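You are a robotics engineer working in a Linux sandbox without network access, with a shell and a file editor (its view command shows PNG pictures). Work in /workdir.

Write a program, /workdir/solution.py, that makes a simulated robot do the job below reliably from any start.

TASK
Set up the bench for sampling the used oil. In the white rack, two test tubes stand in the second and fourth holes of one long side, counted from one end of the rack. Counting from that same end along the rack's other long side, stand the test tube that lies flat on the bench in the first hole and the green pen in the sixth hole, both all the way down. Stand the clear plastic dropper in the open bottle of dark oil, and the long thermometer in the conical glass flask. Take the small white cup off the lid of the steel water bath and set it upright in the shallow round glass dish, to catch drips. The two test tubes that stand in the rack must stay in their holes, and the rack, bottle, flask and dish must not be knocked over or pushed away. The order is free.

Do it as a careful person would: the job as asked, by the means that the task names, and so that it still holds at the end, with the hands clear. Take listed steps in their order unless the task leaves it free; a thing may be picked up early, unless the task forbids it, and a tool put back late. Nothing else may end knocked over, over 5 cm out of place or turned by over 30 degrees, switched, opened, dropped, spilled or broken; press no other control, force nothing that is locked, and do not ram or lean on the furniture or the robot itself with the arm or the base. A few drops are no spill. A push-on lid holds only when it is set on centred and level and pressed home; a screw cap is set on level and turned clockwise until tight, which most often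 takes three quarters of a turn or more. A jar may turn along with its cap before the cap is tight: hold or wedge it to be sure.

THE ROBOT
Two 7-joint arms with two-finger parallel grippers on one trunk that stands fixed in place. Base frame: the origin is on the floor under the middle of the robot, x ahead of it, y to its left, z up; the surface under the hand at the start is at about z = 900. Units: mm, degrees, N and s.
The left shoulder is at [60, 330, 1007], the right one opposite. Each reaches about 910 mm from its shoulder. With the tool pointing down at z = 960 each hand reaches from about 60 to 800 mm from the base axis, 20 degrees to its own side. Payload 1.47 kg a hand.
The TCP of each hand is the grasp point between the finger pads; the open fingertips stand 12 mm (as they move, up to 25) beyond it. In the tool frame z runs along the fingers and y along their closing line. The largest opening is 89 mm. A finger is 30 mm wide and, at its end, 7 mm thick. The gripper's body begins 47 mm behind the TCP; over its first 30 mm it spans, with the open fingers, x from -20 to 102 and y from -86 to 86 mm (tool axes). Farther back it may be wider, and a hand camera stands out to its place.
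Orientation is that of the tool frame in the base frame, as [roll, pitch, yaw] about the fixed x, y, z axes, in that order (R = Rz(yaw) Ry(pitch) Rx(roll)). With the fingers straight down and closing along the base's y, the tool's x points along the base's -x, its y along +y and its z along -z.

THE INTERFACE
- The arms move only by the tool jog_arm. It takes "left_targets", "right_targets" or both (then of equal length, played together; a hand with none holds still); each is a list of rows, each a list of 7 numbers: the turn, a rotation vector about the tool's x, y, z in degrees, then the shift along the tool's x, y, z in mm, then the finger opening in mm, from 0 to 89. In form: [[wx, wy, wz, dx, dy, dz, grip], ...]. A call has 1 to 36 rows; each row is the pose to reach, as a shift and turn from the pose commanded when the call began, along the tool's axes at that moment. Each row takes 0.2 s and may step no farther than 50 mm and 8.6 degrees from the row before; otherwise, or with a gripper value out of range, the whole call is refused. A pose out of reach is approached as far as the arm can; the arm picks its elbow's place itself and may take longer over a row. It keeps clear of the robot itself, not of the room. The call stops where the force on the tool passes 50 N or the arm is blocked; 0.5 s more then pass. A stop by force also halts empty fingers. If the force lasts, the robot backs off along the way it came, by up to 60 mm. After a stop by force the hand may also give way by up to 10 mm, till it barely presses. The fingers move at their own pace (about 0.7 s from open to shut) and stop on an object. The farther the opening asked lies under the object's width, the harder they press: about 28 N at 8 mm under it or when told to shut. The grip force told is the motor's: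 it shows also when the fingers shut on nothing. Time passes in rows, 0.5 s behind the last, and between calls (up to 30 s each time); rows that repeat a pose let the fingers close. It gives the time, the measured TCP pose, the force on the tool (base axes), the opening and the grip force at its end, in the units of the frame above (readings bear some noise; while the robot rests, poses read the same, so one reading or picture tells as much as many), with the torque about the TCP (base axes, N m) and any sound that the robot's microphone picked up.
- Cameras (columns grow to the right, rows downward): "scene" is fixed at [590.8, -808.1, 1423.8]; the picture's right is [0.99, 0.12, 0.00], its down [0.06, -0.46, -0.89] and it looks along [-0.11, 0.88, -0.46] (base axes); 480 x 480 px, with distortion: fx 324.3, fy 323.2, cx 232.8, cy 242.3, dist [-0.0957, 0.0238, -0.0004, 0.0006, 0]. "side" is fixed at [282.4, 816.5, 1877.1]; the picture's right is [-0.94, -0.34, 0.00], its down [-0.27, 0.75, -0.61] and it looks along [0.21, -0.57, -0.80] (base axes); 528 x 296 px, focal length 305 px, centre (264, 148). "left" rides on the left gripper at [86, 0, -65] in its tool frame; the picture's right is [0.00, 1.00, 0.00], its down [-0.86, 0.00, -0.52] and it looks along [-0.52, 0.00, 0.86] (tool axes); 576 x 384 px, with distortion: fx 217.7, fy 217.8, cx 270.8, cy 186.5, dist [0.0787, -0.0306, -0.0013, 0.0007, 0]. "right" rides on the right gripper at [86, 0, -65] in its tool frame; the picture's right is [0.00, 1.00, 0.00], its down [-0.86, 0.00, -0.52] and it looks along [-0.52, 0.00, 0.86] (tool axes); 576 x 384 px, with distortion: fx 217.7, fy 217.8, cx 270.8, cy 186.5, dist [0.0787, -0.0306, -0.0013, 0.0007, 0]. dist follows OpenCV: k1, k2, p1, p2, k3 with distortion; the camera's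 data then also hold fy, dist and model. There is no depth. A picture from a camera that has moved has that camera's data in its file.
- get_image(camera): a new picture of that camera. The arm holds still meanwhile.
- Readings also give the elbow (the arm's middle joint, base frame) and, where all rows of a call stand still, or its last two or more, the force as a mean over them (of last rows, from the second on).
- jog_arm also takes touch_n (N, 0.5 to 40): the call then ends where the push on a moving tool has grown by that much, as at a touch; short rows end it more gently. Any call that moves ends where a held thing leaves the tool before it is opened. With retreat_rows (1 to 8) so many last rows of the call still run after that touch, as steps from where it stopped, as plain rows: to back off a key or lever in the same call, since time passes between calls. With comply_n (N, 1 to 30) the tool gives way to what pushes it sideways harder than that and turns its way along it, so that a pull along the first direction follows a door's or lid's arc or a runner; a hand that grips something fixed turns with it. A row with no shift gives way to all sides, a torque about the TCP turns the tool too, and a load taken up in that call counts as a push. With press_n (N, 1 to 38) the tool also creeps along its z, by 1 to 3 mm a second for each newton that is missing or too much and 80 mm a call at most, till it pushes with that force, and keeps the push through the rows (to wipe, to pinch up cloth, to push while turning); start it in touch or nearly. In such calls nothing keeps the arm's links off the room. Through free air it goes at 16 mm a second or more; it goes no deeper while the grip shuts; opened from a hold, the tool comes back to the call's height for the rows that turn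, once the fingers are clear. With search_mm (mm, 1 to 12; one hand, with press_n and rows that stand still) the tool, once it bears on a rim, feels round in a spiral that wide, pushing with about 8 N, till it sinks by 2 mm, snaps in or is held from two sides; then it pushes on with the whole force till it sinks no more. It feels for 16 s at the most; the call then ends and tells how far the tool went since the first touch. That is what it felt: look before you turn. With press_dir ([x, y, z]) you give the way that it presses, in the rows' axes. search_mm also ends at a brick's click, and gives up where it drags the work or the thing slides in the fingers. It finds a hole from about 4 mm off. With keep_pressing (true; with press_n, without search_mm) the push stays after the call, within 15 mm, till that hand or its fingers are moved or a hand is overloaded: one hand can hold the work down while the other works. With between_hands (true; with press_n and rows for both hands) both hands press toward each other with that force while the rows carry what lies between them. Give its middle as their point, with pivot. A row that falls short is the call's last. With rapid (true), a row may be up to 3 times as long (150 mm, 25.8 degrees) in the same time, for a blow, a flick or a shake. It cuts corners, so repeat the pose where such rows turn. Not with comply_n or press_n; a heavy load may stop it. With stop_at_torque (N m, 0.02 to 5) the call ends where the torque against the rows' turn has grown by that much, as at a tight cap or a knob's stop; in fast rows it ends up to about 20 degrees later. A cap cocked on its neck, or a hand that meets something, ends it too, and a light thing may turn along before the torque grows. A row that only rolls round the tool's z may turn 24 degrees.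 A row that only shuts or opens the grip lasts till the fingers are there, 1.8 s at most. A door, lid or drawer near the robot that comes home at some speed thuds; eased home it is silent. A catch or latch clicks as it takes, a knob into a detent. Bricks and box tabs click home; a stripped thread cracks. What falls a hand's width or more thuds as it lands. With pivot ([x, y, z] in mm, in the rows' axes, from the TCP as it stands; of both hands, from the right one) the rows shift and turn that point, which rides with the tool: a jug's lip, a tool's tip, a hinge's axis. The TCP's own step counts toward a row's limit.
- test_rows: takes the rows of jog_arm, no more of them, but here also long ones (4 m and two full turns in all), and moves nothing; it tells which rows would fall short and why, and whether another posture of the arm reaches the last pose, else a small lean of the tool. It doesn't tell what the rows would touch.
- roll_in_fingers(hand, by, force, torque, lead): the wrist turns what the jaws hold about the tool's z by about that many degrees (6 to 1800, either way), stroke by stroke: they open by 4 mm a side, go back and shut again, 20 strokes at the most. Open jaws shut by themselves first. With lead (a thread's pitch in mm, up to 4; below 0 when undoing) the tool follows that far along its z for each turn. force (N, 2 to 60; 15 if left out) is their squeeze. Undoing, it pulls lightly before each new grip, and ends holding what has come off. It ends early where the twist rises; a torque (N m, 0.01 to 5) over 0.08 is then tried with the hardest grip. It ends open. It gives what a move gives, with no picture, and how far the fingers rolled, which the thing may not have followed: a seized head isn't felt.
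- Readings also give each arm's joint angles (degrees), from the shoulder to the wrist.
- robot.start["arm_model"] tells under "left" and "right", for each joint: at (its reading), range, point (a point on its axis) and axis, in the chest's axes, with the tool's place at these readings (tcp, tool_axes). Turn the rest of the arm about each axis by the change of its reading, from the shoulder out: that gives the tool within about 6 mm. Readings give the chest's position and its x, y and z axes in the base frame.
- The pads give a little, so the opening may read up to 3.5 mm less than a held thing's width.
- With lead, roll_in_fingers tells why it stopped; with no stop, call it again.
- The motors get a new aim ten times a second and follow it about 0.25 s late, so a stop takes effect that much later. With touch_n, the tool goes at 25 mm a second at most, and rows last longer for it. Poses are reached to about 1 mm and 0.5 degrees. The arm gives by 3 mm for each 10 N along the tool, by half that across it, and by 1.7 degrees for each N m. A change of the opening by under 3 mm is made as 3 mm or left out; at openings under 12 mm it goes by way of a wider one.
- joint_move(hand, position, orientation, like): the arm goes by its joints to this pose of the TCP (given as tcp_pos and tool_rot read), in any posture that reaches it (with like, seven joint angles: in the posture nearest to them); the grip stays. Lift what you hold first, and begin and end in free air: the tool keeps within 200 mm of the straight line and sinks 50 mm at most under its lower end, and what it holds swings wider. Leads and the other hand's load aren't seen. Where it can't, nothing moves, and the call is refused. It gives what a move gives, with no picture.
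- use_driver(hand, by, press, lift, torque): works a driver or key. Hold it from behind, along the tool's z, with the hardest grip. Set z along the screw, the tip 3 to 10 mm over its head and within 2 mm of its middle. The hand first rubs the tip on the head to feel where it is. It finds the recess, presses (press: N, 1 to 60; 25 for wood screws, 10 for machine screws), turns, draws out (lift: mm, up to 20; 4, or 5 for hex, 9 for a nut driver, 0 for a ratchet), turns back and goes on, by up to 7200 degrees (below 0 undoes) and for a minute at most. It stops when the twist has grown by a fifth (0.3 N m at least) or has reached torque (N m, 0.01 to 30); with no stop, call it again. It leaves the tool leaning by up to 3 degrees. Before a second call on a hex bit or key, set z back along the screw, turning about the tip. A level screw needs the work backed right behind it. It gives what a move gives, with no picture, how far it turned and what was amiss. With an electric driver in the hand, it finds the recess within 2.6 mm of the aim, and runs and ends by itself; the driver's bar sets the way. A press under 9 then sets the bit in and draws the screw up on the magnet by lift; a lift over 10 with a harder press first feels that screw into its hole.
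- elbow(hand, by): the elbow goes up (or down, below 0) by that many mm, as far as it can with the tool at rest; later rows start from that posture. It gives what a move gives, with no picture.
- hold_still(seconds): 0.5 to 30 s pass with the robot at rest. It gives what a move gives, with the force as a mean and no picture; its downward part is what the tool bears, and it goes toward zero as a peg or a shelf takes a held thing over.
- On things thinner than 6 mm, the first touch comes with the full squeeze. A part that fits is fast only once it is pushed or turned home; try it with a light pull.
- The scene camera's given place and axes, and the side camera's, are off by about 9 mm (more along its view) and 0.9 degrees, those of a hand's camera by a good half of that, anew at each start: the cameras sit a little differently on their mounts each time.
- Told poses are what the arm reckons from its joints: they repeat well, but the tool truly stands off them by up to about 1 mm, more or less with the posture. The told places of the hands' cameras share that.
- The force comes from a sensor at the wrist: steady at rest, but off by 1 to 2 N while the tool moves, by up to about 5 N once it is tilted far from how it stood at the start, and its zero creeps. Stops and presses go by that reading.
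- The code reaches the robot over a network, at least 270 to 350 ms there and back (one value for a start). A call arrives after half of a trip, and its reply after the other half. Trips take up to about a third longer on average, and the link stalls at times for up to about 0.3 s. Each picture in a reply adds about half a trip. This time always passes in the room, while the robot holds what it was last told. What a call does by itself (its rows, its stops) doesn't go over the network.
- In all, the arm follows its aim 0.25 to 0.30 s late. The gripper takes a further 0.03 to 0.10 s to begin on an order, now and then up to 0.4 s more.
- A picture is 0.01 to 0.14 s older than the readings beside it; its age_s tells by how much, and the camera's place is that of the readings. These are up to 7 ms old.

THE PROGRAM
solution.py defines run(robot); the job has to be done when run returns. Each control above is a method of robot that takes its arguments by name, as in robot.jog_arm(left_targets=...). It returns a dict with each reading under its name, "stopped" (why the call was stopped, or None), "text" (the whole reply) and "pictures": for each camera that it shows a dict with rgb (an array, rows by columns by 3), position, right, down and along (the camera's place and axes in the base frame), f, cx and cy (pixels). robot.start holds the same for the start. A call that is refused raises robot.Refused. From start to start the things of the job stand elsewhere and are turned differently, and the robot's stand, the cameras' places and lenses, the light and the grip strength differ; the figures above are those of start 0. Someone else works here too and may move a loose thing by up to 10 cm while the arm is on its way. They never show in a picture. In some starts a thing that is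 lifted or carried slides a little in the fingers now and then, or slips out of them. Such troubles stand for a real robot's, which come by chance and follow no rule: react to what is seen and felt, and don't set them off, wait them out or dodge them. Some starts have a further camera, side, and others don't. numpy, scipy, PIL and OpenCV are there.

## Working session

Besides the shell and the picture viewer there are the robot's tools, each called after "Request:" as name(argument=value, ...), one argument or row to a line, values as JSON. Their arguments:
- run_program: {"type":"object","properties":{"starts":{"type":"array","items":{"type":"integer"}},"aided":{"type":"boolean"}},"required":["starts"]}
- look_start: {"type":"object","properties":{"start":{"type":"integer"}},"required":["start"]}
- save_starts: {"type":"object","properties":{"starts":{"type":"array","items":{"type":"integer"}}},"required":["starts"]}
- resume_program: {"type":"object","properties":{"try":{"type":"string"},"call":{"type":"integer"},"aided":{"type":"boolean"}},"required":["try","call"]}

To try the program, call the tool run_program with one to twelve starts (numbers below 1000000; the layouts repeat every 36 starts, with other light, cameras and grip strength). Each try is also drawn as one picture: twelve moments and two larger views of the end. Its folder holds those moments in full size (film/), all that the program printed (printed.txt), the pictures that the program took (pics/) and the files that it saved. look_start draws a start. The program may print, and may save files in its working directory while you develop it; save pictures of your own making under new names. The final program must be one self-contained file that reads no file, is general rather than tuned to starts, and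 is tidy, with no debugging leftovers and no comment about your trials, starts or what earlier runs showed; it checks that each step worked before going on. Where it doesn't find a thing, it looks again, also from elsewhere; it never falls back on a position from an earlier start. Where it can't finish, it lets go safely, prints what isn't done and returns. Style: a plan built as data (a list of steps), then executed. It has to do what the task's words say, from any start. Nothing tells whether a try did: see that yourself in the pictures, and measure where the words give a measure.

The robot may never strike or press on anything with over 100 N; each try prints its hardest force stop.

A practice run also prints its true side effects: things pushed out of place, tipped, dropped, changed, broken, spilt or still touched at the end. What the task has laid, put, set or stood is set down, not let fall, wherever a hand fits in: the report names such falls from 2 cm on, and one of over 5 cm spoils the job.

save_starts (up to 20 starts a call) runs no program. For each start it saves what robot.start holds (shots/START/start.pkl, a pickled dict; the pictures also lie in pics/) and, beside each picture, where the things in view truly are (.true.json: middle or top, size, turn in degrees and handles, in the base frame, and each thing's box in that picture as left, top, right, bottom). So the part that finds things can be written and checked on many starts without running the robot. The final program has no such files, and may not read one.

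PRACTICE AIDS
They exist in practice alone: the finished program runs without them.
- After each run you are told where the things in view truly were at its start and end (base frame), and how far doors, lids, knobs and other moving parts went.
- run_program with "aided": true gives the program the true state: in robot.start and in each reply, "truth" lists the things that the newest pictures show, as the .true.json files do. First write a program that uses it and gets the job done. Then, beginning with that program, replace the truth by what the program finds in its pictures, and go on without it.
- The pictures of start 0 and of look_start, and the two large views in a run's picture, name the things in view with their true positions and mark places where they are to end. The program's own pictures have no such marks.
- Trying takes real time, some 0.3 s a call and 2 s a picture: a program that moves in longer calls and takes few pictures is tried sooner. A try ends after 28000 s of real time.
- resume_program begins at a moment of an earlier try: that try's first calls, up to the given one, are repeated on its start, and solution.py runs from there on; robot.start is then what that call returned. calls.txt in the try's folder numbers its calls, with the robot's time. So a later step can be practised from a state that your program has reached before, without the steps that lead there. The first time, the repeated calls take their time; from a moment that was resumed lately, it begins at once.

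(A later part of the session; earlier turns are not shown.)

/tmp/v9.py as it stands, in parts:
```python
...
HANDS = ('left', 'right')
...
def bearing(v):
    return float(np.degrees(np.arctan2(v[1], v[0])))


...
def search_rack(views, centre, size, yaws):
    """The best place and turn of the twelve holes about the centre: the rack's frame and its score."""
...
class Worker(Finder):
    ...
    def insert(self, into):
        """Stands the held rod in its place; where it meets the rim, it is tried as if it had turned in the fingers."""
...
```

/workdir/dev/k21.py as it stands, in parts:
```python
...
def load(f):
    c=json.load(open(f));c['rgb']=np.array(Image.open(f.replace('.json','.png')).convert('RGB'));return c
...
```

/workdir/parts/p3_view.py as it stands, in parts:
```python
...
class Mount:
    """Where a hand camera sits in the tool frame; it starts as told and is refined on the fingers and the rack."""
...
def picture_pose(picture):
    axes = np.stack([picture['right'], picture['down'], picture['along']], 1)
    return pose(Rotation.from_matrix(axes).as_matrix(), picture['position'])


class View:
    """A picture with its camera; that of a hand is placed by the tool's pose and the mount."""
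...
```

Request:
run_program(
  starts=[593,594,595,596,597,598,599,600,601,602,603,627],
)

```text
start 593: the program ran to its end; ended at 639 s after 320 calls; force stops 0; side effects: none; picture: runs/044_start593/film.png
truly, at the start (base frame, mm): pen middle [669.0, -340.0, 905.0], turned -62.0 degrees; rk top [709.0, -164.0, 904.0], turned -110.0 degrees; dropper middle [636.0, -181.0, 907.0], turned -98.0 degrees; used engine oil bottle middle [546.0, -355.0, 966.0], turned -54.0 degrees; lab thermometer middle [458.0, -157.0, 905.0], turned 116.0 degrees; conical flask middle [889.0, -210.0, 972.0], turned 15.0 degrees; test tube middle [494.0, 94.0, 908.0], turned 180.0 degrees; rk top [761.0, -23.0, 904.0], turned -110.0 degrees; small white cup middle [620.0, 635.0, 1198.0], turned -90.0 degrees; petri dish middle [596.0, 159.0, 907.0], turned 89.0 degrees; test tube middle [779.0, -58.0, 979.0], turned 124.0 degrees; test tube middle [758.0, -115.0, 979.0], turned 124.0 degrees; warming bath return hose middle [723.0, 330.0, 1283.0]; steel bath lid middle [615.0, 460.0, 1207.0], turned -90.0 degrees; test tube rack middle [750.0, -99.0, 937.0], turned -110.0 degrees
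truly, at the end (base frame, mm): pen middle [712.0, -169.0, 975.0], turned 132.0 degrees; rk top [709.0, -164.0, 904.0], turned -110.0 degrees; dropper middle [544.0, -351.0, 981.0], turned -26.0 degrees; used engine oil bottle middle [546.0, -355.0, 966.0], turned -54.0 degrees; lab thermometer middle [899.0, -213.0, 1053.0], turned -13.0 degrees; conical flask middle [889.0, -210.0, 972.0], turned 15.0 degrees; test tube middle [764.0, -21.0, 979.0], turned 6.0 degrees; rk top [761.0, -23.0, 904.0], turned -110.0 degrees; small white cup middle [595.0, 157.0, 915.0], turned -103.0 degrees; petri dish middle [596.0, 159.0, 907.0], turned 89.0 degrees; test tube middle [779.0, -58.0, 979.0], turned 124.0 degrees; test tube middle [758.0, -115.0, 979.0], turned 124.0 degrees
truly, parts that move: rotameter valve turns from 0 (shut) to 270 (open) degrees: 0 at the start, 0 to 0 on the way, 0 at the end; air pump knob turns from 0 (shut) to 270 (open) degrees: 0 at the start, 0 to 0 on the way, 0 at the end; centrifuge lid turns from 0 (shut) to 100 (open) degrees: -0 at the start, -0 to -0 on the way, -0 at the end; centrifuge speed knob turns from 0 (shut) to 270 (open) degrees: 0 at the start, 0 to 0 on the way, 0 at the end; centrifuge power button slides from 0 (shut) to 2 (open) mm: -0 at the start, -0 to -0 on the way, -0 at the end; warming bath socket flap turns from 0 (shut) to 115 (open) degrees: 28.3 at the start, 28.3 to 28.3 on the way, 28.3 at the end; warming bath switch turns from -10 (shut) to 10 (open) degrees: 10 at the start, 10 to 10 on the way, 10 at the end; centre boss wing screw turns from 0 (shut) to 180 (open) degrees: 0 at the start, 0 to 0 on the way, 0 at the end

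start 594: the program ran to its end; ended at 790 s after 402 calls; force stops 0; side effects: none; picture: runs/044_start594/film.png
truly, at the start (base frame, mm): pen middle [535.0, -335.0, 905.0], turned 90.0 degrees; rk top [616.0, -156.0, 904.0], turned -133.0 degrees; dropper middle [456.0, -398.0, 907.0], turned -110.0 degrees; used engine oil bottle middle [591.0, -384.0, 966.0], turned -103.0 degrees; lab thermometer middle [490.0, 24.0, 905.0], turned -105.0 degrees; conical flask middle [859.0, -235.0, 972.0], turned -106.0 degrees; test tube middle [396.0, -5.0, 908.0], turned -107.0 degrees; rk top [719.0, -46.0, 904.0], turned -133.0 degrees; small white cup middle [620.0, 635.0, 1198.0], turned -90.0 degrees; petri dish middle [417.0, 321.0, 907.0], turned -105.0 degrees; test tube middle [722.0, -85.0, 979.0], turned 101.0 degrees; test tube middle [681.0, -129.0, 979.0], turned 101.0 degrees; warming bath return hose middle [723.0, 330.0, 1283.0]; test tube rack middle [679.0, -112.0, 937.0], turned -133.0 degrees
truly, at the end (base frame, mm): pen middle [621.0, -174.0, 973.0], turned 55.0 degrees; rk top [629.0, -174.0, 904.0], turned -127.0 degrees; dropper middle [592.0, -385.0, 980.0], turned -36.0 degrees; used engine oil bottle middle [591.0, -384.0, 966.0], turned -103.0 degrees; lab thermometer middle [848.0, -232.0, 1054.0], turned 171.0 degrees; conical flask middle [859.0, -235.0, 972.0], turned -106.0 degrees; test tube middle [722.0, -53.0, 979.0], turned -6.0 degrees; rk top [719.0, -53.0, 904.0], turned -127.0 degrees; small white cup middle [415.0, 321.0, 915.0], turned -75.0 degrees; petri dish middle [417.0, 321.0, 907.0], turned -105.0 degrees; test tube middle [733.0, -97.0, 979.0], turned -13.0 degrees; test tube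 middle [697.0, -145.0, 979.0], turned -11.0 degrees
truly, parts that move: warming bath socket flap turns from 0 (shut) to 115 (open) degrees: 28.3 at the start, 28.3 to 28.3 on the way, 28.3 at the end; centrifuge speed knob turns from 0 (shut) to 270 (open) degrees: 0 at the start, 0 to 0 on the way, 0 at the end; centrifuge lid turns from 0 (shut) to 100 (open) degrees: -0 at the start, -0 to -0 on the way, -0 at the end; rotameter valve turns from 0 (shut) to 270 (open) degrees: 0 at the start, 0 to 0 on the way, 0 at the end; centrifuge power button slides from 0 (shut) to 2 (open) mm: -0 at the start, -0 to -0 on the way, -0 at the end; warming bath switch turns from -10 (shut) to 10 (open) degrees: 10 at the start, 10 to 10 on the way, 10 at the end; warming bath set key slides from 0 (shut) to 2 (open) mm: -0 at the start, -0 to -0 on the way, -0 at the end; centre boss wing screw turns from 0 (shut) to 180 (open) degrees: 0 at the start, 0 to 0 on the way, 0 at the end

start 595: the program ran to its end; ended at 544 s after 288 calls; force stops 0; side effects: none; picture: runs/044_start595/film.png
truly, at the start (base frame, mm): pen middle [514.0, -99.0, 905.0], turned 16.0 degrees; rk top [725.0, -226.0, 904.0], turned -97.0 degrees; dropper middle [515.0, -226.0, 907.0], turned 11.0 degrees; used engine oil bottle middle [624.0, -355.0, 966.0], turned -163.0 degrees; lab thermometer middle [410.0, -103.0, 905.0], turned -93.0 degrees; conical flask middle [757.0, -412.0, 972.0], turned 38.0 degrees; test tube middle [696.0, 75.0, 908.0], turned -96.0 degrees; rk top [743.0, -76.0, 904.0], turned -97.0 degrees; small white cup middle [619.0, 585.0, 1198.0], turned -90.0 degrees; petri dish middle [449.0, 203.0, 907.0], turned -98.0 degrees;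 test tube middle [769.0, -106.0, 979.0], turned 137.0 degrees; test tube middle [761.0, -166.0, 979.0], turned 137.0 degrees
truly, at the end (base frame, mm): pen middle [719.0, -219.0, 974.0], turned -59.0 degrees; rk top [725.0, -226.0, 904.0], turned -97.0 degrees; dropper middle [620.0, -354.0, 981.0], turned -13.0 degrees; used engine oil bottle middle [624.0, -355.0, 966.0], turned -163.0 degrees; lab thermometer middle [746.0, -414.0, 1053.0], turned -165.0 degrees; conical flask middle [757.0, -412.0, 972.0], turned 37.0 degrees; test tube middle [738.0, -77.0, 979.0], turned 162.0 degrees; rk top [744.0, -76.0, 904.0], turned -97.0 degrees; small white cup middle [445.0, 204.0, 915.0], turned -121.0 degrees; petri dish middle [450.0, 202.0, 907.0], turned -98.0 degrees; test tube middle [769.0, -106.0, 979.0], turned 137.0 degrees; test tube middle [762.0, -166.0, 979.0], turned 137.0 degrees
truly, parts that move: rotameter valve turns from 0 (shut) to 270 (open) degrees: 0 at the start, 0 to 0 on the way, 0 at the end; air pump knob turns from 0 (shut) to 270 (open) degrees: 0 at the start, 0 to 0 on the way, 0 at the end; centrifuge speed knob turns from 0 (shut) to 270 (open) degrees: 0 at the start, 0 to 0 on the way, 0 at the end; centrifuge lid turns from 0 (shut) to 100 (open) degrees: -0 at the start, -0 to -0 on the way, -0 at the end; centrifuge power button slides from 0 (shut) to 2 (open) mm: -0 at the start, -0 to -0 on the way, -0 at the end; warming bath socket flap turns from 0 (shut) to 115 (open) degrees: 28.3 at the start, 28.3 to 28.3 on the way, 28.3 at the end; warming bath switch turns from -10 (shut) to 10 (open) degrees: 10 at the start, 10 to 10 on the way, 10 at the end; centre boss thumb screw turns from 0 (shut) to 180 (open) degrees: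 -0 at the start, -0 to -0 on the way, -0 at the end

start 596: the program ran to its end; ended at 629 s after 322 calls; force stops 0; side effects: none; picture: runs/044_start596/film.png
truly, at the start (base frame, mm): pen middle [466.0, 2.0, 905.0], turned -97.0 degrees; rk top [732.0, -26.0, 904.0], turned -71.0 degrees; dropper middle [391.0, -209.0, 907.0], turned 107.0 degrees; used engine oil bottle middle [531.0, -160.0, 966.0], turned 177.0 degrees; lab thermometer middle [270.0, 75.0, 905.0], turned -90.0 degrees; conical flask middle [781.0, -174.0, 972.0], turned 96.0 degrees; test tube middle [444.0, 161.0, 908.0], turned 158.0 degrees; rk top [682.0, 117.0, 904.0], turned -71.0 degrees; small white cup middle [470.0, 785.0, 1198.0], turned -90.0 degrees; petri dish middle [266.0, 623.0, 907.0], turned -123.0 degrees; test tube middle [718.0, 101.0, 979.0], turned 163.0 degrees; test tube middle [738.0, 44.0, 979.0], turned 163.0 degrees; warming bath return hose middle [573.0, 480.0, 1283.0]
truly, at the end (base frame, mm): pen middle [738.0, -27.0, 974.0], turned 165.0 degrees; rk top [732.0, -26.0, 904.0], turned -71.0 degrees; dropper middle [529.0, -158.0, 981.0], turned -53.0 degrees; used engine oil bottle middle [531.0, -160.0, 966.0], turned 177.0 degrees; lab thermometer middle [773.0, -167.0, 1047.0], turned 144.0 degrees; conical flask middle [781.0, -174.0, 972.0], turned 96.0 degrees; test tube middle [676.0, 117.0, 979.0], turned -180.0 degrees; rk top [682.0, 117.0, 904.0], turned -71.0 degrees; small white cup middle [266.0, 622.0, 915.0], turned 150.0 degrees; petri dish middle [266.0, 623.0, 907.0], turned -123.0 degrees; test tube middle [718.0, 101.0, 979.0], turned 163.0 degrees; test tube middle [738.0, 44.0, 979.0], turned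 163.0 degrees
truly, parts that move: centrifuge lid turns from 0 (shut) to 100 (open) degrees: -0 at the start, -0 to -0 on the way, -0 at the end; centrifuge speed knob turns from 0 (shut) to 270 (open) degrees: 0 at the start, 0 to 0 on the way, 0 at the end; centrifuge power button slides from 0 (shut) to 2 (open) mm: -0 at the start, -0 to -0 on the way, -0 at the end; warming bath switch turns from -10 (shut) to 10 (open) degrees: 10 at the start, 10 to 10 on the way, 10 at the end; warming bath socket flap turns from 0 (shut) to 115 (open) degrees: 28.3 at the start, 28.3 to 28.3 on the way, 28.3 at the end; warming bath temperature knob turns from 0 (shut) to 270 (open) degrees: 98 at the start, 98 to 98 on the way, 98 at the end; air pump knob turns from 0 (shut) to 270 (open) degrees: 0 at the start, 0 to 0 on the way, 0 at the end; rotameter valve turns from 0 (shut) to 270 (open) degrees: 0 at the start, 0 to 0 on the way, 0 at the end

start 597: the program ran to its end; ended at 623 s after 315 calls; force stops 0; side effects: none; picture: runs/044_start597/film.png
truly, at the start (base frame, mm): pen middle [745.0, -510.0, 905.0], turned -109.0 degrees; rk top [642.0, -440.0, 904.0], turned -77.0 degrees; dropper middle [577.0, -702.0, 907.0], turned -78.0 degrees; used engine oil bottle middle [502.0, -669.0, 966.0], turned -107.0 degrees; lab thermometer middle [458.0, -441.0, 905.0], turned 101.0 degrees; conical flask middle [895.0, -443.0, 972.0], turned 43.0 degrees; test tube middle [481.0, -205.0, 908.0], turned 108.0 degrees; rk top [609.0, -293.0, 904.0], turned -77.0 degrees; small white cup middle [619.0, 335.0, 1198.0], turned -90.0 degrees; petri dish middle [413.0, 175.0, 907.0], turned -101.0 degrees; test tube middle [643.0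, -313.0, 979.0], turned 157.0 degrees; test tube middle [656.0, -372.0, 979.0], turned 157.0 degrees; steel bath lid middle [615.0, 160.0, 1207.0], turned -90.0 degrees; warming bath return hose middle [723.0, 30.0, 1283.0]
truly, at the end (base frame, mm): pen middle [634.0, -436.0, 974.0], turned -30.0 degrees; rk top [642.0, -440.0, 904.0], turned -77.0 degrees; dropper middle [499.0, -668.0, 981.0], turned -14.0 degrees; used engine oil bottle middle [502.0, -669.0, 966.0], turned -107.0 degrees; lab thermometer middle [902.0, -435.0, 1054.0], turned 49.0 degrees; conical flask middle [895.0, -443.0, 972.0], turned 43.0 degrees; test tube middle [607.0, -290.0, 979.0], turned 76.0 degrees; rk top [609.0, -293.0, 904.0], turned -77.0 degrees; small white cup middle [411.0, 175.0, 915.0], turned -121.0 degrees; petri dish middle [413.0, 175.0, 907.0], turned -101.0 degrees; test tube middle [643.0, -313.0, 979.0], turned 157.0 degrees; test tube middle [656.0, -372.0, 979.0], turned 157.0 degrees; air pump knob middle [468.0, 503.0, 1004.0], turned to 0.0 degrees (shut 0.0, open 270.0)
truly, parts that move: rotameter valve turns from 0 (shut) to 270 (open) degrees: 0 at the start, 0 to 0 on the way, 0 at the end; centre boss thumb screw turns from 0 (shut) to 180 (open) degrees: -0 at the start, -0 to -0 on the way, -0 at the end; air pump knob turns from 0 (shut) to 270 (open) degrees: 0 at the start, 0 to 0 on the way, 0 at the end; centrifuge lid turns from 0 (shut) to 100 (open) degrees: -0 at the start, -0 to -0 on the way, -0 at the end; centrifuge speed knob turns from 0 (shut) to 270 (open) degrees: 0 at the start, 0 to 0 on the way, 0 at the end; warming bath socket flap turns from 0 (shut) to 115 (open) degrees: 28.3 at the start, 28.3 to 28.3 on the way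, 28.3 at the end; centrifuge power button slides from 0 (shut) to 2 (open) mm: -0 at the start, -0 to -0 on the way, -0 at the end; lower boss wing screw turns from 0 (shut) to 180 (open) degrees: 0 at the start, 0 to 0 on the way, 0 at the end

start 598: the program ran to its end; ended at 647 s after 327 calls; force stops 0; side effects: none; picture: runs/044_start598/film.png
truly, at the start (base frame, mm): pen middle [728.0, -44.0, 905.0], turned 173.0 degrees; rk top [771.0, 54.0, 904.0], turned -76.0 degrees; dropper middle [460.0, -171.0, 907.0], turned -145.0 degrees; used engine oil bottle middle [718.0, -131.0, 966.0], turned -18.0 degrees; lab thermometer middle [431.0, 46.0, 905.0], turned 92.0 degrees; conical flask middle [950.0, -232.0, 972.0], turned -108.0 degrees; test tube middle [507.0, 206.0, 908.0], turned 71.0 degrees; rk top [736.0, 200.0, 904.0], turned -76.0 degrees; small white cup middle [620.0, 685.0, 1198.0], turned -90.0 degrees; petri dish middle [436.0, 417.0, 907.0], turned -123.0 degrees; test tube middle [770.0, 181.0, 979.0], turned 158.0 degrees; test tube middle [784.0, 123.0, 979.0], turned 158.0 degrees; warming bath return hose middle [723.0, 380.0, 1283.0]; steel bath lid middle [615.0, 510.0, 1207.0], turned -90.0 degrees
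truly, at the end (base frame, mm): pen middle [765.0, 52.0, 975.0], turned 30.0 degrees; rk top [771.0, 54.0, 904.0], turned -76.0 degrees; dropper middle [715.0, -133.0, 981.0], turned 53.0 degrees; used engine oil bottle middle [718.0, -131.0, 966.0], turned -18.0 degrees; lab thermometer middle [939.0, -234.0, 1047.0], turned -178.0 degrees; conical flask middle [950.0, -232.0, 972.0], turned -108.0 degrees; test tube middle [731.0, 196.0, 979.0], turned -137.0 degrees; rk top [736.0, 200.0, 904.0], turned -76.0 degrees; small white cup middle [436.0, 420.0, 915.0], turned 150.0 degrees; petri dish middle [436.0, 417.0, 907.0], turned -123.0 degrees; test tube middle [770.0, 181.0, 979.0], turned 158.0 degrees; test tube middle [784.0, 123.0, 979.0], turned 158.0 degrees
truly, parts that move: warming bath socket flap turns from 0 (shut) to 115 (open) degrees: 28.3 at the start, 28.3 to 28.3 on the way, 28.3 at the end; centrifuge speed knob turns from 0 (shut) to 270 (open) degrees: 0 at the start, 0 to 0 on the way, 0 at the end; centrifuge power button slides from 0 (shut) to 2 (open) mm: -0 at the start, -0 to -0 on the way, -0 at the end; centrifuge lid turns from 0 (shut) to 100 (open) degrees: -0 at the start, -0 to -0 on the way, -0 at the end; rotameter valve turns from 0 (shut) to 270 (open) degrees: 0 at the start, 0 to 0 on the way, 0 at the end; warming bath switch turns from -10 (shut) to 10 (open) degrees: 10 at the start, 10 to 10 on the way, 10 at the end; centre boss thumb screw turns from 0 (shut) to 180 (open) degrees: -0 at the start, -0 to -0 on the way, -0 at the end; centre boss wing screw turns from 0 (shut) to 180 (open) degrees: 0 at the start, 0 to 0 on the way, 0 at the end

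start 599: the program ran to its end; ended at 576 s after 302 calls; force stops 0; side effects: none; picture: runs/044_start599/film.png
truly, at the start (base frame, mm): pen middle [389.0, -124.0, 905.0], turned -96.0 degrees; rk top [686.0, -95.0, 904.0], turned -97.0 degrees; dropper middle [584.0, -32.0, 907.0], turned -133.0 degrees; used engine oil bottle middle [643.0, -262.0, 966.0], turned 155.0 degrees; lab thermometer middle [446.0, -56.0, 905.0], turned 92.0 degrees; conical flask middle [935.0, -218.0, 972.0], turned 68.0 degrees; test tube middle [569.0, 129.0, 908.0], turned -41.0 degrees; rk top [705.0, 55.0, 904.0], turned -97.0 degrees; small white cup middle [620.0, 685.0, 1198.0], turned -90.0 degrees; petri dish middle [426.0, 455.0, 907.0], turned 83.0 degrees; test tube middle [730.0, 24.0, 979.0], turned 137.0 degrees; test tube middle [722.0, -35.0, 979.0], turned 137.0 degrees; warming bath return hose middle [723.0, 380.0, 1283.0]; steel bath lid middle [615.0, 510.0, 1207.0], turned -90.0 degrees
truly, at the end (base frame, mm): pen middle [680.0, -88.0, 975.0], turned -50.0 degrees; rk top [686.0, -95.0, 904.0], turned -97.0 degrees; dropper middle [641.0, -261.0, 981.0], turned -28.0 degrees; used engine oil bottle middle [643.0, -262.0, 966.0], turned 155.0 degrees; lab thermometer middle [925.0, -215.0, 1048.0], turned 170.0 degrees; conical flask middle [935.0, -218.0, 972.0], turned 68.0 degrees; test tube middle [707.0, 56.0, 979.0], turned 45.0 degrees; rk top [705.0, 55.0, 904.0], turned -97.0 degrees; small white cup middle [424.0, 455.0, 915.0], turned 150.0 degrees; petri dish middle [426.0, 455.0, 907.0], turned 83.0 degrees; test tube middle [730.0, 24.0, 979.0], turned 137.0 degrees; test tube middle [722.0, -35.0, 979.0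], turned 137.0 degrees
truly, parts that move: rotameter valve turns from 0 (shut) to 270 (open) degrees: 0 at the start, 0 to 0 on the way, 0 at the end; warming bath switch turns from -10 (shut) to 10 (open) degrees: 10 at the start, 10 to 10 on the way, 10 at the end; air pump knob turns from 0 (shut) to 270 (open) degrees: 0 at the start, 0 to 0 on the way, 0 at the end; warming bath socket flap turns from 0 (shut) to 115 (open) degrees: 28.3 at the start, 28.3 to 28.3 on the way, 28.3 at the end; centrifuge lid turns from 0 (shut) to 100 (open) degrees: -0 at the start, -0 to -0 on the way, -0 at the end; centrifuge speed knob turns from 0 (shut) to 270 (open) degrees: 0 at the start, 0 to 0 on the way, 0 at the end; warming bath temperature knob turns from 0 (shut) to 270 (open) degrees: 98 at the start, 98 to 98 on the way, 98 at the end; centrifuge power button slides from 0 (shut) to 2 (open) mm: -0 at the start, -0 to -0 on the way, -0 at the end

start 600: the program ran to its end; ended at 575 s after 299 calls; force stops 0; side effects: none; picture: runs/044_start600/film.png
truly, at the start (base frame, mm): pen middle [451.0, -384.0, 905.0], turned 49.0 degrees; rk top [678.0, -173.0, 904.0], turned -60.0 degrees; dropper middle [430.0, -188.0, 907.0], turned -117.0 degrees; used engine oil bottle middle [629.0, -352.0, 966.0], turned 67.0 degrees; lab thermometer middle [370.0, -124.0, 905.0], turned -90.0 degrees; conical flask middle [873.0, -299.0, 972.0], turned 173.0 degrees; test tube middle [480.0, 46.0, 908.0], turned -159.0 degrees; rk top [602.0, -43.0, 904.0], turned -60.0 degrees; small white cup middle [570.0, 635.0, 1198.0], turned -90.0 degrees; petri dish middle [439.0, 168.0, 907.0], turned -68.0 degrees; test tube middle [641.0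, -52.0, 979.0], turned 174.0 degrees; test tube middle [671.0, -104.0, 979.0], turned 174.0 degrees; warming bath return hose middle [673.0, 330.0, 1283.0]; test tube rack middle [654.0, -100.0, 937.0], turned -60.0 degrees; warming bath cord middle [892.0, 117.0, 1148.0]
truly, at the end (base frame, mm): pen middle [682.0, -173.0, 969.0], turned 171.0 degrees; rk top [678.0, -173.0, 904.0], turned -60.0 degrees; dropper middle [626.0, -351.0, 981.0], turned -30.0 degrees; used engine oil bottle middle [629.0, -352.0, 966.0], turned 67.0 degrees; lab thermometer middle [880.0, -291.0, 1053.0], turned 48.0 degrees; conical flask middle [873.0, -299.0, 972.0], turned 173.0 degrees; test tube middle [604.0, -41.0, 979.0], turned 35.0 degrees; rk top [602.0, -43.0, 904.0], turned -60.0 degrees; small white cup middle [437.0, 168.0, 915.0], turned -121.0 degrees; petri dish middle [439.0, 168.0, 907.0], turned -68.0 degrees; test tube middle [641.0, -52.0, 979.0], turned 174.0 degrees; test tube middle [671.0, -104.0, 979.0], turned 174.0 degrees
truly, parts that move: air pump knob turns from 0 (shut) to 270 (open) degrees: 0 at the start, 0 to 0 on the way, 0 at the end; centrifuge speed knob turns from 0 (shut) to 270 (open) degrees: 0 at the start, 0 to 0 on the way, 0 at the end; centrifuge power button slides from 0 (shut) to 2 (open) mm: -0 at the start, -0 to -0 on the way, -0 at the end; centrifuge lid turns from 0 (shut) to 100 (open) degrees: -0 at the start, -0 to -0 on the way, -0 at the end; warming bath socket flap turns from 0 (shut) to 115 (open) degrees: 28.3 at the start, 28.3 to 28.3 on the way, 28.3 at the end; rotameter valve turns from 0 (shut) to 270 (open) degrees: 0 at the start, 0 to 0 on the way, 0 at the end; warming bath switch turns from -10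 (shut) to 10 (open) degrees: 10 at the start, 10 to 10 on the way, 10 at the end; centre boss thumb screw turns from 0 (shut) to 180 (open) degrees: -0 at the start, -0 to -0 on the way, -0 at the end

start 601: the program ran to its end; ended at 584 s after 297 calls; force stops 0; side effects: none; picture: runs/044_start601/film.png
truly, at the start (base frame, mm): pen middle [617.0, -47.0, 905.0], turned -125.0 degrees; rk top [720.0, -86.0, 904.0], turned -166.0 degrees; dropper middle [431.0, -301.0, 907.0], turned -68.0 degrees; used engine oil bottle middle [564.0, -299.0, 966.0], turned 132.0 degrees; lab thermometer middle [416.0, 25.0, 905.0], turned 98.0 degrees; conical flask middle [702.0, -372.0, 972.0], turned 151.0 degrees; test tube middle [637.0, 98.0, 908.0], turned 147.0 degrees; rk top [867.0, -51.0, 904.0], turned -166.0 degrees; small white cup middle [569.0, 585.0, 1198.0], turned -90.0 degrees; petri dish middle [410.0, 346.0, 907.0], turned -90.0 degrees; test tube middle [847.0, -85.0, 979.0], turned 67.0 degrees; test tube middle [789.0, -99.0, 979.0], turned 68.0 degrees; warming bath return hose middle [673.0, 280.0, 1283.0]; steel bath lid middle [565.0, 410.0, 1207.0], turned -90.0 degrees
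truly, at the end (base frame, mm): pen middle [716.0, -87.0, 975.0], turned 19.0 degrees; rk top [720.0, -86.0, 904.0], turned -166.0 degrees; dropper middle [562.0, -300.0, 981.0], turned 53.0 degrees; used engine oil bottle middle [564.0, -299.0, 966.0], turned 132.0 degrees; lab thermometer middle [702.0, -383.0, 1054.0], turned -93.0 degrees; conical flask middle [702.0, -372.0, 972.0], turned 151.0 degrees; test tube middle [862.0, -47.0, 979.0], turned 147.0 degrees; rk top [867.0, -51.0, 904.0], turned -166.0 degrees; small white cup middle [408.0, 348.0, 915.0], turned 165.0 degrees; petri dish middle [410.0, 346.0, 907.0], turned -90.0 degrees; test tube middle [847.0, -85.0, 979.0], turned 67.0 degrees; test tube middle [789.0, -99.0, 979.0], turned 68.0 degrees; air pump knob middle [418.0, 753.0, 1004.0], turned to 0.0 degrees (shut 0.0, open 270.0)
truly, parts that move: rotameter valve turns from 0 (shut) to 270 (open) degrees: 0 at the start, 0 to 0 on the way, 0 at the end; air pump knob turns from 0 (shut) to 270 (open) degrees: 0 at the start, 0 to 0 on the way, 0 at the end; centrifuge speed knob turns from 0 (shut) to 270 (open) degrees: 0 at the start, 0 to 0 on the way, 0 at the end; centrifuge lid turns from 0 (shut) to 100 (open) degrees: -0 at the start, -0 to -0 on the way, -0 at the end; centrifuge power button slides from 0 (shut) to 2 (open) mm: -0 at the start, -0 to -0 on the way, -0 at the end; warming bath socket flap turns from 0 (shut) to 115 (open) degrees: 28.3 at the start, 28.3 to 28.3 on the way, 28.3 at the end; spare socket flap turns from 0 (shut) to 115 (open) degrees: -0 at the start, -0 to -0 on the way, -0 at the end; centre boss thumb screw turns from 0 (shut) to 180 (open) degrees: -0 at the start, -0 to -0 on the way, -0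 at the end

start 602: the program ran to its end; ended at 944 s after 438 calls; force stops 0; side effects: none; picture: runs/044_start602/film.png
truly, at the start (base frame, mm): pen middle [330.0, -422.0, 905.0], turned -177.0 degrees; rk top [325.0, -560.0, 904.0], turned 154.0 degrees; dropper middle [163.0, -525.0, 907.0], turned -110.0 degrees; used engine oil bottle middle [200.0, -646.0, 966.0], turned -62.0 degrees; lab thermometer middle [240.0, -344.0, 905.0], turned -136.0 degrees; conical flask middle [480.0, -748.0, 972.0], turned -132.0 degrees; test tube middle [446.0, -452.0, 908.0], turned -133.0 degrees; rk top [460.0, -626.0, 904.0], turned 154.0 degrees; small white cup middle [852.0, -24.0, 1198.0], turned -135.0 degrees; petri dish middle [542.0, -59.0, 907.0], turned 87.0 degrees; test tube middle [423.0, -640.0, 979.0], turned 28.0 degrees; test tube middle [369.0, -614.0, 979.0], turned 28.0 degrees; steel bath lid middle [724.0, -144.0, 1207.0], turned -135.0 degrees; warming bath return hose middle [709.0, -313.0, 1283.0]
truly, at the end (base frame, mm): pen middle [327.0, -554.0, 971.0], turned -117.0 degrees; rk top [325.0, -560.0, 904.0], turned 154.0 degrees; dropper middle [198.0, -646.0, 981.0], turned 19.0 degrees; used engine oil bottle middle [200.0, -646.0, 966.0], turned -62.0 degrees; lab thermometer middle [470.0, -743.0, 1053.0], turned 159.0 degrees; conical flask middle [480.0, -748.0, 972.0], turned -132.0 degrees; test tube middle [460.0, -621.0, 979.0], turned 90.0 degrees; rk top [460.0, -627.0, 904.0], turned 154.0 degrees; small white cup middle [542.0, -62.0, 915.0], turned -150.0 degrees; petri dish middle [542.0, -59.0, 907.0], turned 87.0 degrees; test tube middle [423.0, -641.0, 979.0], turned 28.0 degrees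; test tube middle [369.0, -614.0, 979.0], turned 28.0 degrees
truly, parts that move: rotameter valve turns from 0 (shut) to 270 (open) degrees: 0 at the start, 0 to 0 on the way, 0 at the end; air pump knob turns from 0 (shut) to 270 (open) degrees: 0 at the start, 0 to 0 on the way, 0 at the end; warming bath switch turns from -10 (shut) to 10 (open) degrees: 10 at the start, 10 to 10 on the way, 10 at the end; centrifuge lid turns from 0 (shut) to 100 (open) degrees: -0 at the start, -0 to -0 on the way, -0 at the end; warming bath socket flap turns from 0 (shut) to 115 (open) degrees: 28.3 at the start, 28.3 to 28.3 on the way, 28.3 at the end; spare socket flap turns from 0 (shut) to 115 (open) degrees: -0 at the start, -0 to -0 on the way, -0 at the end; centrifuge power button slides from 0 (shut) to 2 (open) mm: -0 at the start, -0 to -0 on the way, -0 at the end; centrifuge speed knob turns from 0 (shut) to 270 (open) degrees: 0 at the start, 0 to 0 on the way, 0 at the end

start 603: the program ran to its end; ended at 677 s after 347 calls; force stops 0; side effects: none; picture: runs/044_start603/film.png
truly, at the start (base frame, mm): pen middle [378.0, -243.0, 905.0], turned 162.0 degrees; rk top [772.0, -233.0, 904.0], turned -115.0 degrees; dropper middle [481.0, -60.0, 907.0], turned -92.0 degrees; used engine oil bottle middle [472.0, -433.0, 966.0], turned 140.0 degrees; lab thermometer middle [390.0, -35.0, 905.0], turned 96.0 degrees; conical flask middle [717.0, -342.0, 972.0], turned 156.0 degrees; test tube middle [729.0, 89.0, 908.0], turned -17.0 degrees; rk top [835.0, -97.0, 904.0], turned -115.0 degrees; small white cup middle [569.0, 585.0, 1198.0], turned -90.0 degrees; petri dish middle [361.0, 213.0, 907.0], turned 83.0 degrees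; test tube middle [850.0, -133.0, 979.0], turned 119.0 degrees; test tube middle [825.0, -188.0, 979.0], turned 119.0 degrees; warming bath return hose middle [673.0, 280.0, 1283.0]; steel bath lid middle [565.0, 410.0, 1207.0], turned -90.0 degrees
truly, at the end (base frame, mm): pen middle [766.0, -229.0, 975.0], turned -24.0 degrees; rk top [772.0, -233.0, 904.0], turned -115.0 degrees; dropper middle [470.0, -430.0, 981.0], turned -49.0 degrees; used engine oil bottle middle [472.0, -433.0, 966.0], turned 140.0 degrees; lab thermometer middle [711.0, -333.0, 1054.0], turned 131.0 degrees; conical flask middle [717.0, -342.0, 972.0], turned 156.0 degrees; test tube middle [831.0, -94.0, 979.0], turned 150.0 degrees; rk top [836.0, -97.0, 904.0], turned -115.0 degrees; small white cup middle [360.0, 214.0, 915.0], turned -90.0 degrees; petri dish middle [361.0, 213.0, 907.0], turned 83.0 degrees; test tube middle [851.0, -133.0, 979.0], turned 119.0 degrees; test tube middle [825.0, -188.0, 979.0], turned 119.0 degrees; air pump knob middle [418.0, 753.0, 1004.0], turned to 0.0 degrees (shut 0.0, open 270.0)
truly, parts that move: rotameter valve turns from 0 (shut) to 270 (open) degrees: 0 at the start, 0 to 0 on the way, 0 at the end; air pump knob turns from 0 (shut) to 270 (open) degrees: 0 at the start, 0 to 0 on the way, 0 at the end; centrifuge speed knob turns from 0 (shut) to 270 (open) degrees: 0 at the start, 0 to 0 on the way, 0 at the end; centrifuge lid turns from 0 (shut) to 100 (open) degrees: -0 at the start, -0 to -0 on the way, -0 at the end; centrifuge power button slides from 0 (shut) to 2 (open) mm: -0 at the start, -0 to -0 on the way, -0 at the end; warming bath socket flap turns from 0 (shut) to 115 (open) degrees: 28.3 at the start, 28.3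 to 28.3 on the way, 28.3 at the end; spare socket flap turns from 0 (shut) to 115 (open) degrees: -0 at the start, -0 to -0 on the way, -0 at the end; warming bath switch turns from -10 (shut) to 10 (open) degrees: 10 at the start, 10 to 10 on the way, 10 at the end

start 627: the program ran to its end; ended at 689 s after 360 calls; force stops 0; side effects: none; picture: runs/044_start627/film.png
truly, at the start (base frame, mm): pen middle [532.0, 110.0, 905.0], turned 176.0 degrees; rk top [685.0, 473.0, 904.0], turned -74.0 degrees; dropper middle [602.0, 163.0, 907.0], turned -36.0 degrees; used engine oil bottle middle [637.0, 344.0, 966.0], turned 145.0 degrees; lab thermometer middle [332.0, 292.0, 905.0], turned 180.0 degrees; conical flask middle [801.0, 110.0, 972.0], turned 91.0 degrees; test tube middle [530.0, 526.0, 908.0], turned -49.0 degrees; rk top [645.0, 618.0, 904.0], turned -74.0 degrees; small white cup middle [60.0, 816.0, 1198.0], turned -45.0 degrees; petri dish middle [66.0, 542.0, 907.0], turned 82.0 degrees; test tube middle [680.0, 600.0, 979.0], turned 160.0 degrees; test tube middle [696.0, 542.0, 979.0], turned 160.0 degrees; warming bath return hose middle [348.0, 674.0, 1283.0]; steel bath lid middle [180.0, 689.0, 1207.0], turned -45.0 degrees
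truly, at the end (base frame, mm): pen middle [676.0, 477.0, 974.0], turned -17.0 degrees; rk top [685.0, 474.0, 904.0], turned -75.0 degrees; dropper middle [634.0, 345.0, 981.0], turned 8.0 degrees; used engine oil bottle middle [637.0, 344.0, 966.0], turned 145.0 degrees; lab thermometer middle [809.0, 102.0, 1053.0], turned -36.0 degrees; conical flask middle [801.0, 110.0, 972.0], turned 91.0 degrees; test tube middle [641.0, 614.0, 979.0], turned -128.0 degrees; rk top [645.0, 619.0, 904.0], turned -75.0 degrees; petri dish middle [66.0, 542.0, 907.0], turned 82.0 degrees; test tube middle [680.0, 601.0, 979.0], turned 159.0 degrees; test tube middle [696.0, 543.0, 979.0], turned 159.0 degrees; steel bath lid middle [180.0, 689.0, 1207.0], turned -45.0 degrees; warming bath return hose middle [348.0, 674.0, 1283.0]
truly, parts that move: centrifuge lid turns from 0 (shut) to 100 (open) degrees: -0 at the start, -0 to -0 on the way, -0 at the end; warming bath socket flap turns from 0 (shut) to 115 (open) degrees: 28.3 at the start, 28.3 to 28.3 on the way, 28.3 at the end; spare socket flap turns from 0 (shut) to 115 (open) degrees: -0 at the start, -0 to -0 on the way, -0 at the end; centrifuge speed knob turns from 0 (shut) to 270 (open) degrees: 0 at the start, 0 to 0 on the way, 0 at the end; centrifuge power button slides from 0 (shut) to 2 (open) mm: -0 at the start, -0 to -0 on the way, -0 at the end; rotameter valve turns from 0 (shut) to 270 (open) degrees: 0 at the start, 0 to 0 on the way, 0 at the end; warming bath switch turns from -10 (shut) to 10 (open) degrees: 10 at the start, 10 to 10 on the way, 10 at the end; centre boss thumb screw turns from 0 (shut) to 180 (open) degrees: -0 at the start, -0 to -0 on the way, -0 at the end
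```

View /workdir/runs/044_start627/film.png

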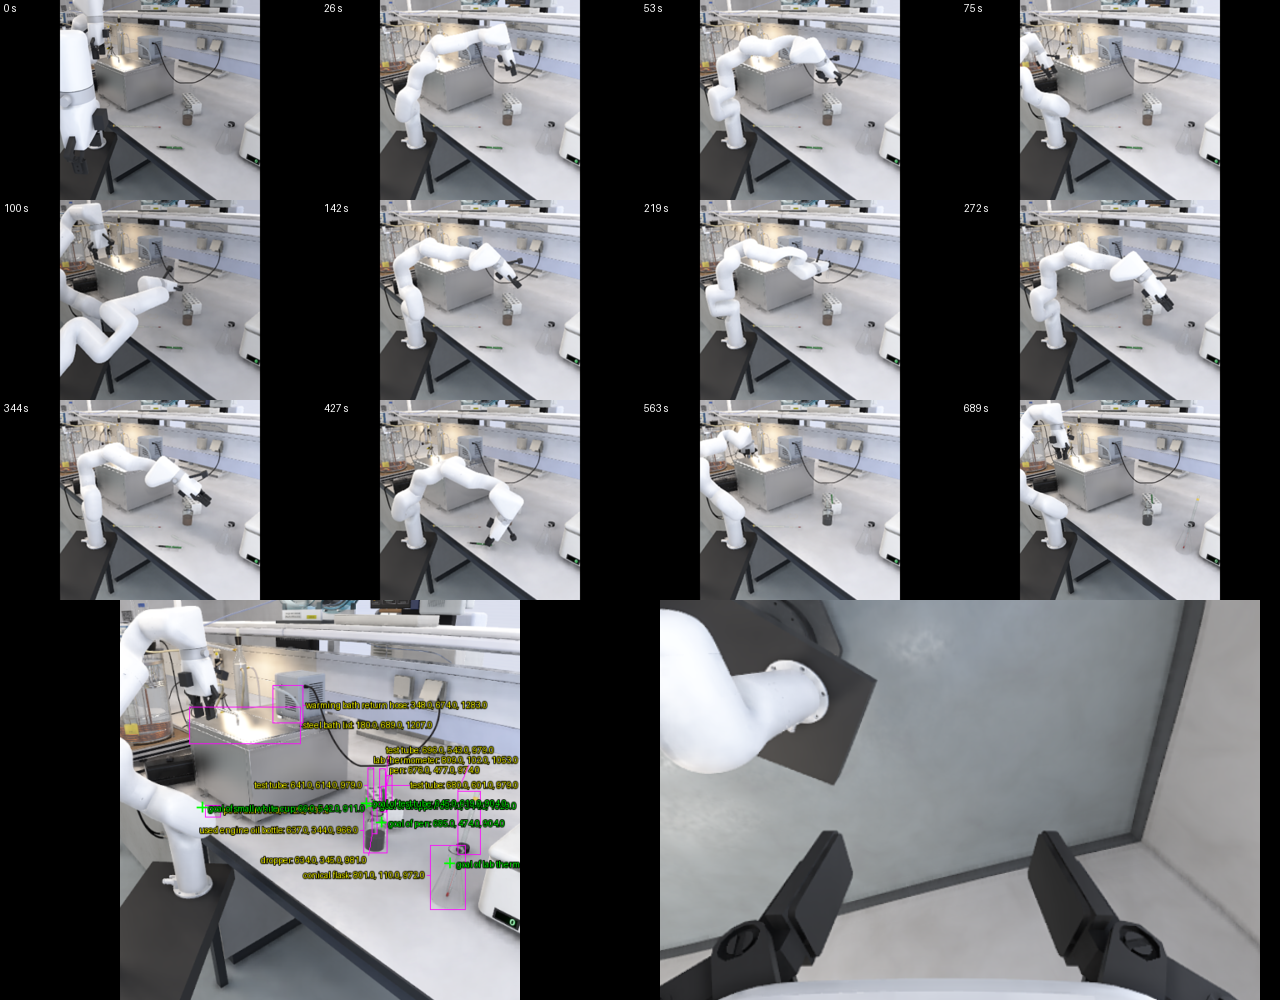

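```bash
cd /workdir; python - <<'E'
import cv2,numpy as np
def m(L,o):
    ims=[]
    for s,p in L:
        im=cv2.imread(f'/workdir/runs/044_start{s}/pics/{p}.png');cv2.putText(im,f'{s} {p}',(4,18),0,.6,(0,0,255),2);ims.append(im)
    cv2.imwrite(o,np.vstack([np.hstack(ims[i:i+3]) for i in range(0,len(ims),3)]))
m([(627,'361_left'),(594,'134_left'),(594,'139_left'),(594,'158_left'),(594,'161_left'),(594,'198_right')],'dev/a.png')
E
sed -n 110,132p runs/044_start594/calls.txt | tr '\n' '|'; cd dev; cat > /tmp/rk.py <<'E'
import sys;sys.path.insert(0,'/workdir/dev')
from lg import *
from PIL import Image
for f in sorted(glob.glob('/workdir/runs/044_start594/pics/*.json')):
    h=f.split('_')[-1][:-5]
    if h not in HANDS: continue
    c=json.load(open(f));c['rgb']=np.array(Image.open(f[:-4]+'png').convert('RGB'))
    v=View(c,h,picture_pose(c)@np.linalg.inv(MOUNT),Mount(MOUNT),40.)
    fr,s=search_rack([v],np.array([680,-118,0.]),70,np.arange(42,58,.5))
    if s>.3: print(os.path.basename(f)[:-5],fr[:2,3].round(),'%.1f %.2f'%(bearing(fr[:3,0]),s),end=' | ')
E
python /tmp/rk.py
```

```text
110 209.9 s joint_move|111 211.4 s joint_move|112 213.2 s joint_move|113 213.5 s get_image|114 215.5 s jog_arm|115 217.4 s jog_arm|116 218.4 s jog_arm|117 219.5 s jog_arm|118 221.4 s jog_arm|119 222.4 s jog_arm|120 223.5 s jog_arm|121 230.2 s jog_arm|122 231.8 s jog_arm|123 234.0 s jog_arm|124 235.9 s joint_move|125 237.3 s joint_move|126 238.8 s joint_move|127 240.3 s joint_move|128 241.9 s joint_move|129 243.4 s joint_move|130 243.8 s get_image|131 245.5 s joint_move|132 246.9 s joint_move|024_left [ 671. -118.] 47.0 0.31 | 050_right [ 677. -104.] 46.5 0.61 | 057_right [ 682. -108.] 47.0 0.63 | 071_right [ 679. -108.] 47.0 0.63 | 085_left [ 674. -113.] 47.5 0.69 | 090_left [ 677. -117.]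 47.5 0.66 | 134_left [698. -88.] 47.5 0.56 | 158_left [ 677. -112.] 47.5 0.66 | 161_left [ 673. -117.] 47.5 0.33 | 198_right [ 676. -111.] 47.5 0.34 | 204_right [ 680. -113.] 46.5 0.53 | 208_right [ 683. -115.] 47.0 0.43 | 233_right [ 677. -106.] 47.0 0.62 | 253_right [ 678. -108.] 47.0 0.60 | 271_right [706. -90.] 47.0 0.45 | 285_right [ 685. -115.] 46.0 0.45 | 340_right [ 675. -112.] 46.0 0.42 | 353_right [ 671. -104.] 47.0 0.55 | 358_right [ 668. -106.] 47.0 0.50 | 368_right [ 676. -113.] 46.0 0.49 | 387_right [ 690. -123.] 53.5 0.60 | 390_right [ 690. -124.] 52.5 0.56 | 397_right [ 691. -123.] 54.0 0.42 | 416_right [ 684. -130.] 52.0 0.47 | 446_right [ 689. -119.] 52.5 0.53 | 
```

View /workdir/dev/a.png

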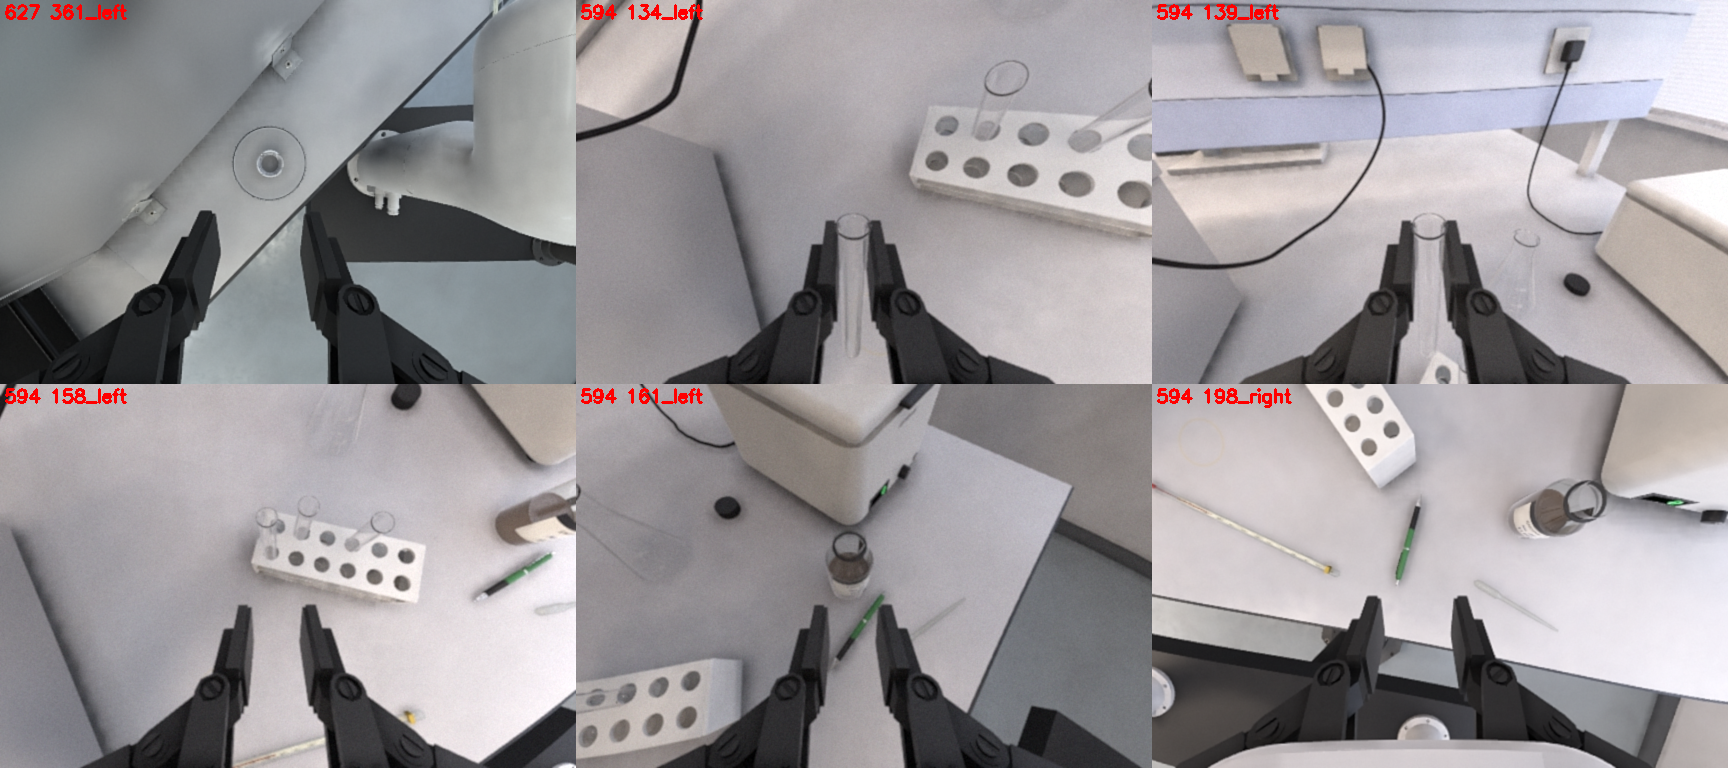

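```bash
cd /workdir; python - <<'E'
import cv2,numpy as np
def m(L,o):
    ims=[]
    for s,p in L:
        im=cv2.imread(f'/workdir/runs/044_start{s}/pics/{p}.png');cv2.putText(im,f'{s} {p}',(4,18),0,.6,(0,0,255),2);ims.append(im)
    cv2.imwrite(o,np.vstack([np.hstack(ims[i:i+3]) for i in range(0,len(ims),3)]))
m([(594,'368_right'),(594,'387_right'),(594,'446_right'),(602,'208_right'),(602,'372_right'),(602,'405_right'),(627,'174_left'),(627,'219_left'),(602,'486_right')],'dev/a.png')
E
```

```text
(no output)
```

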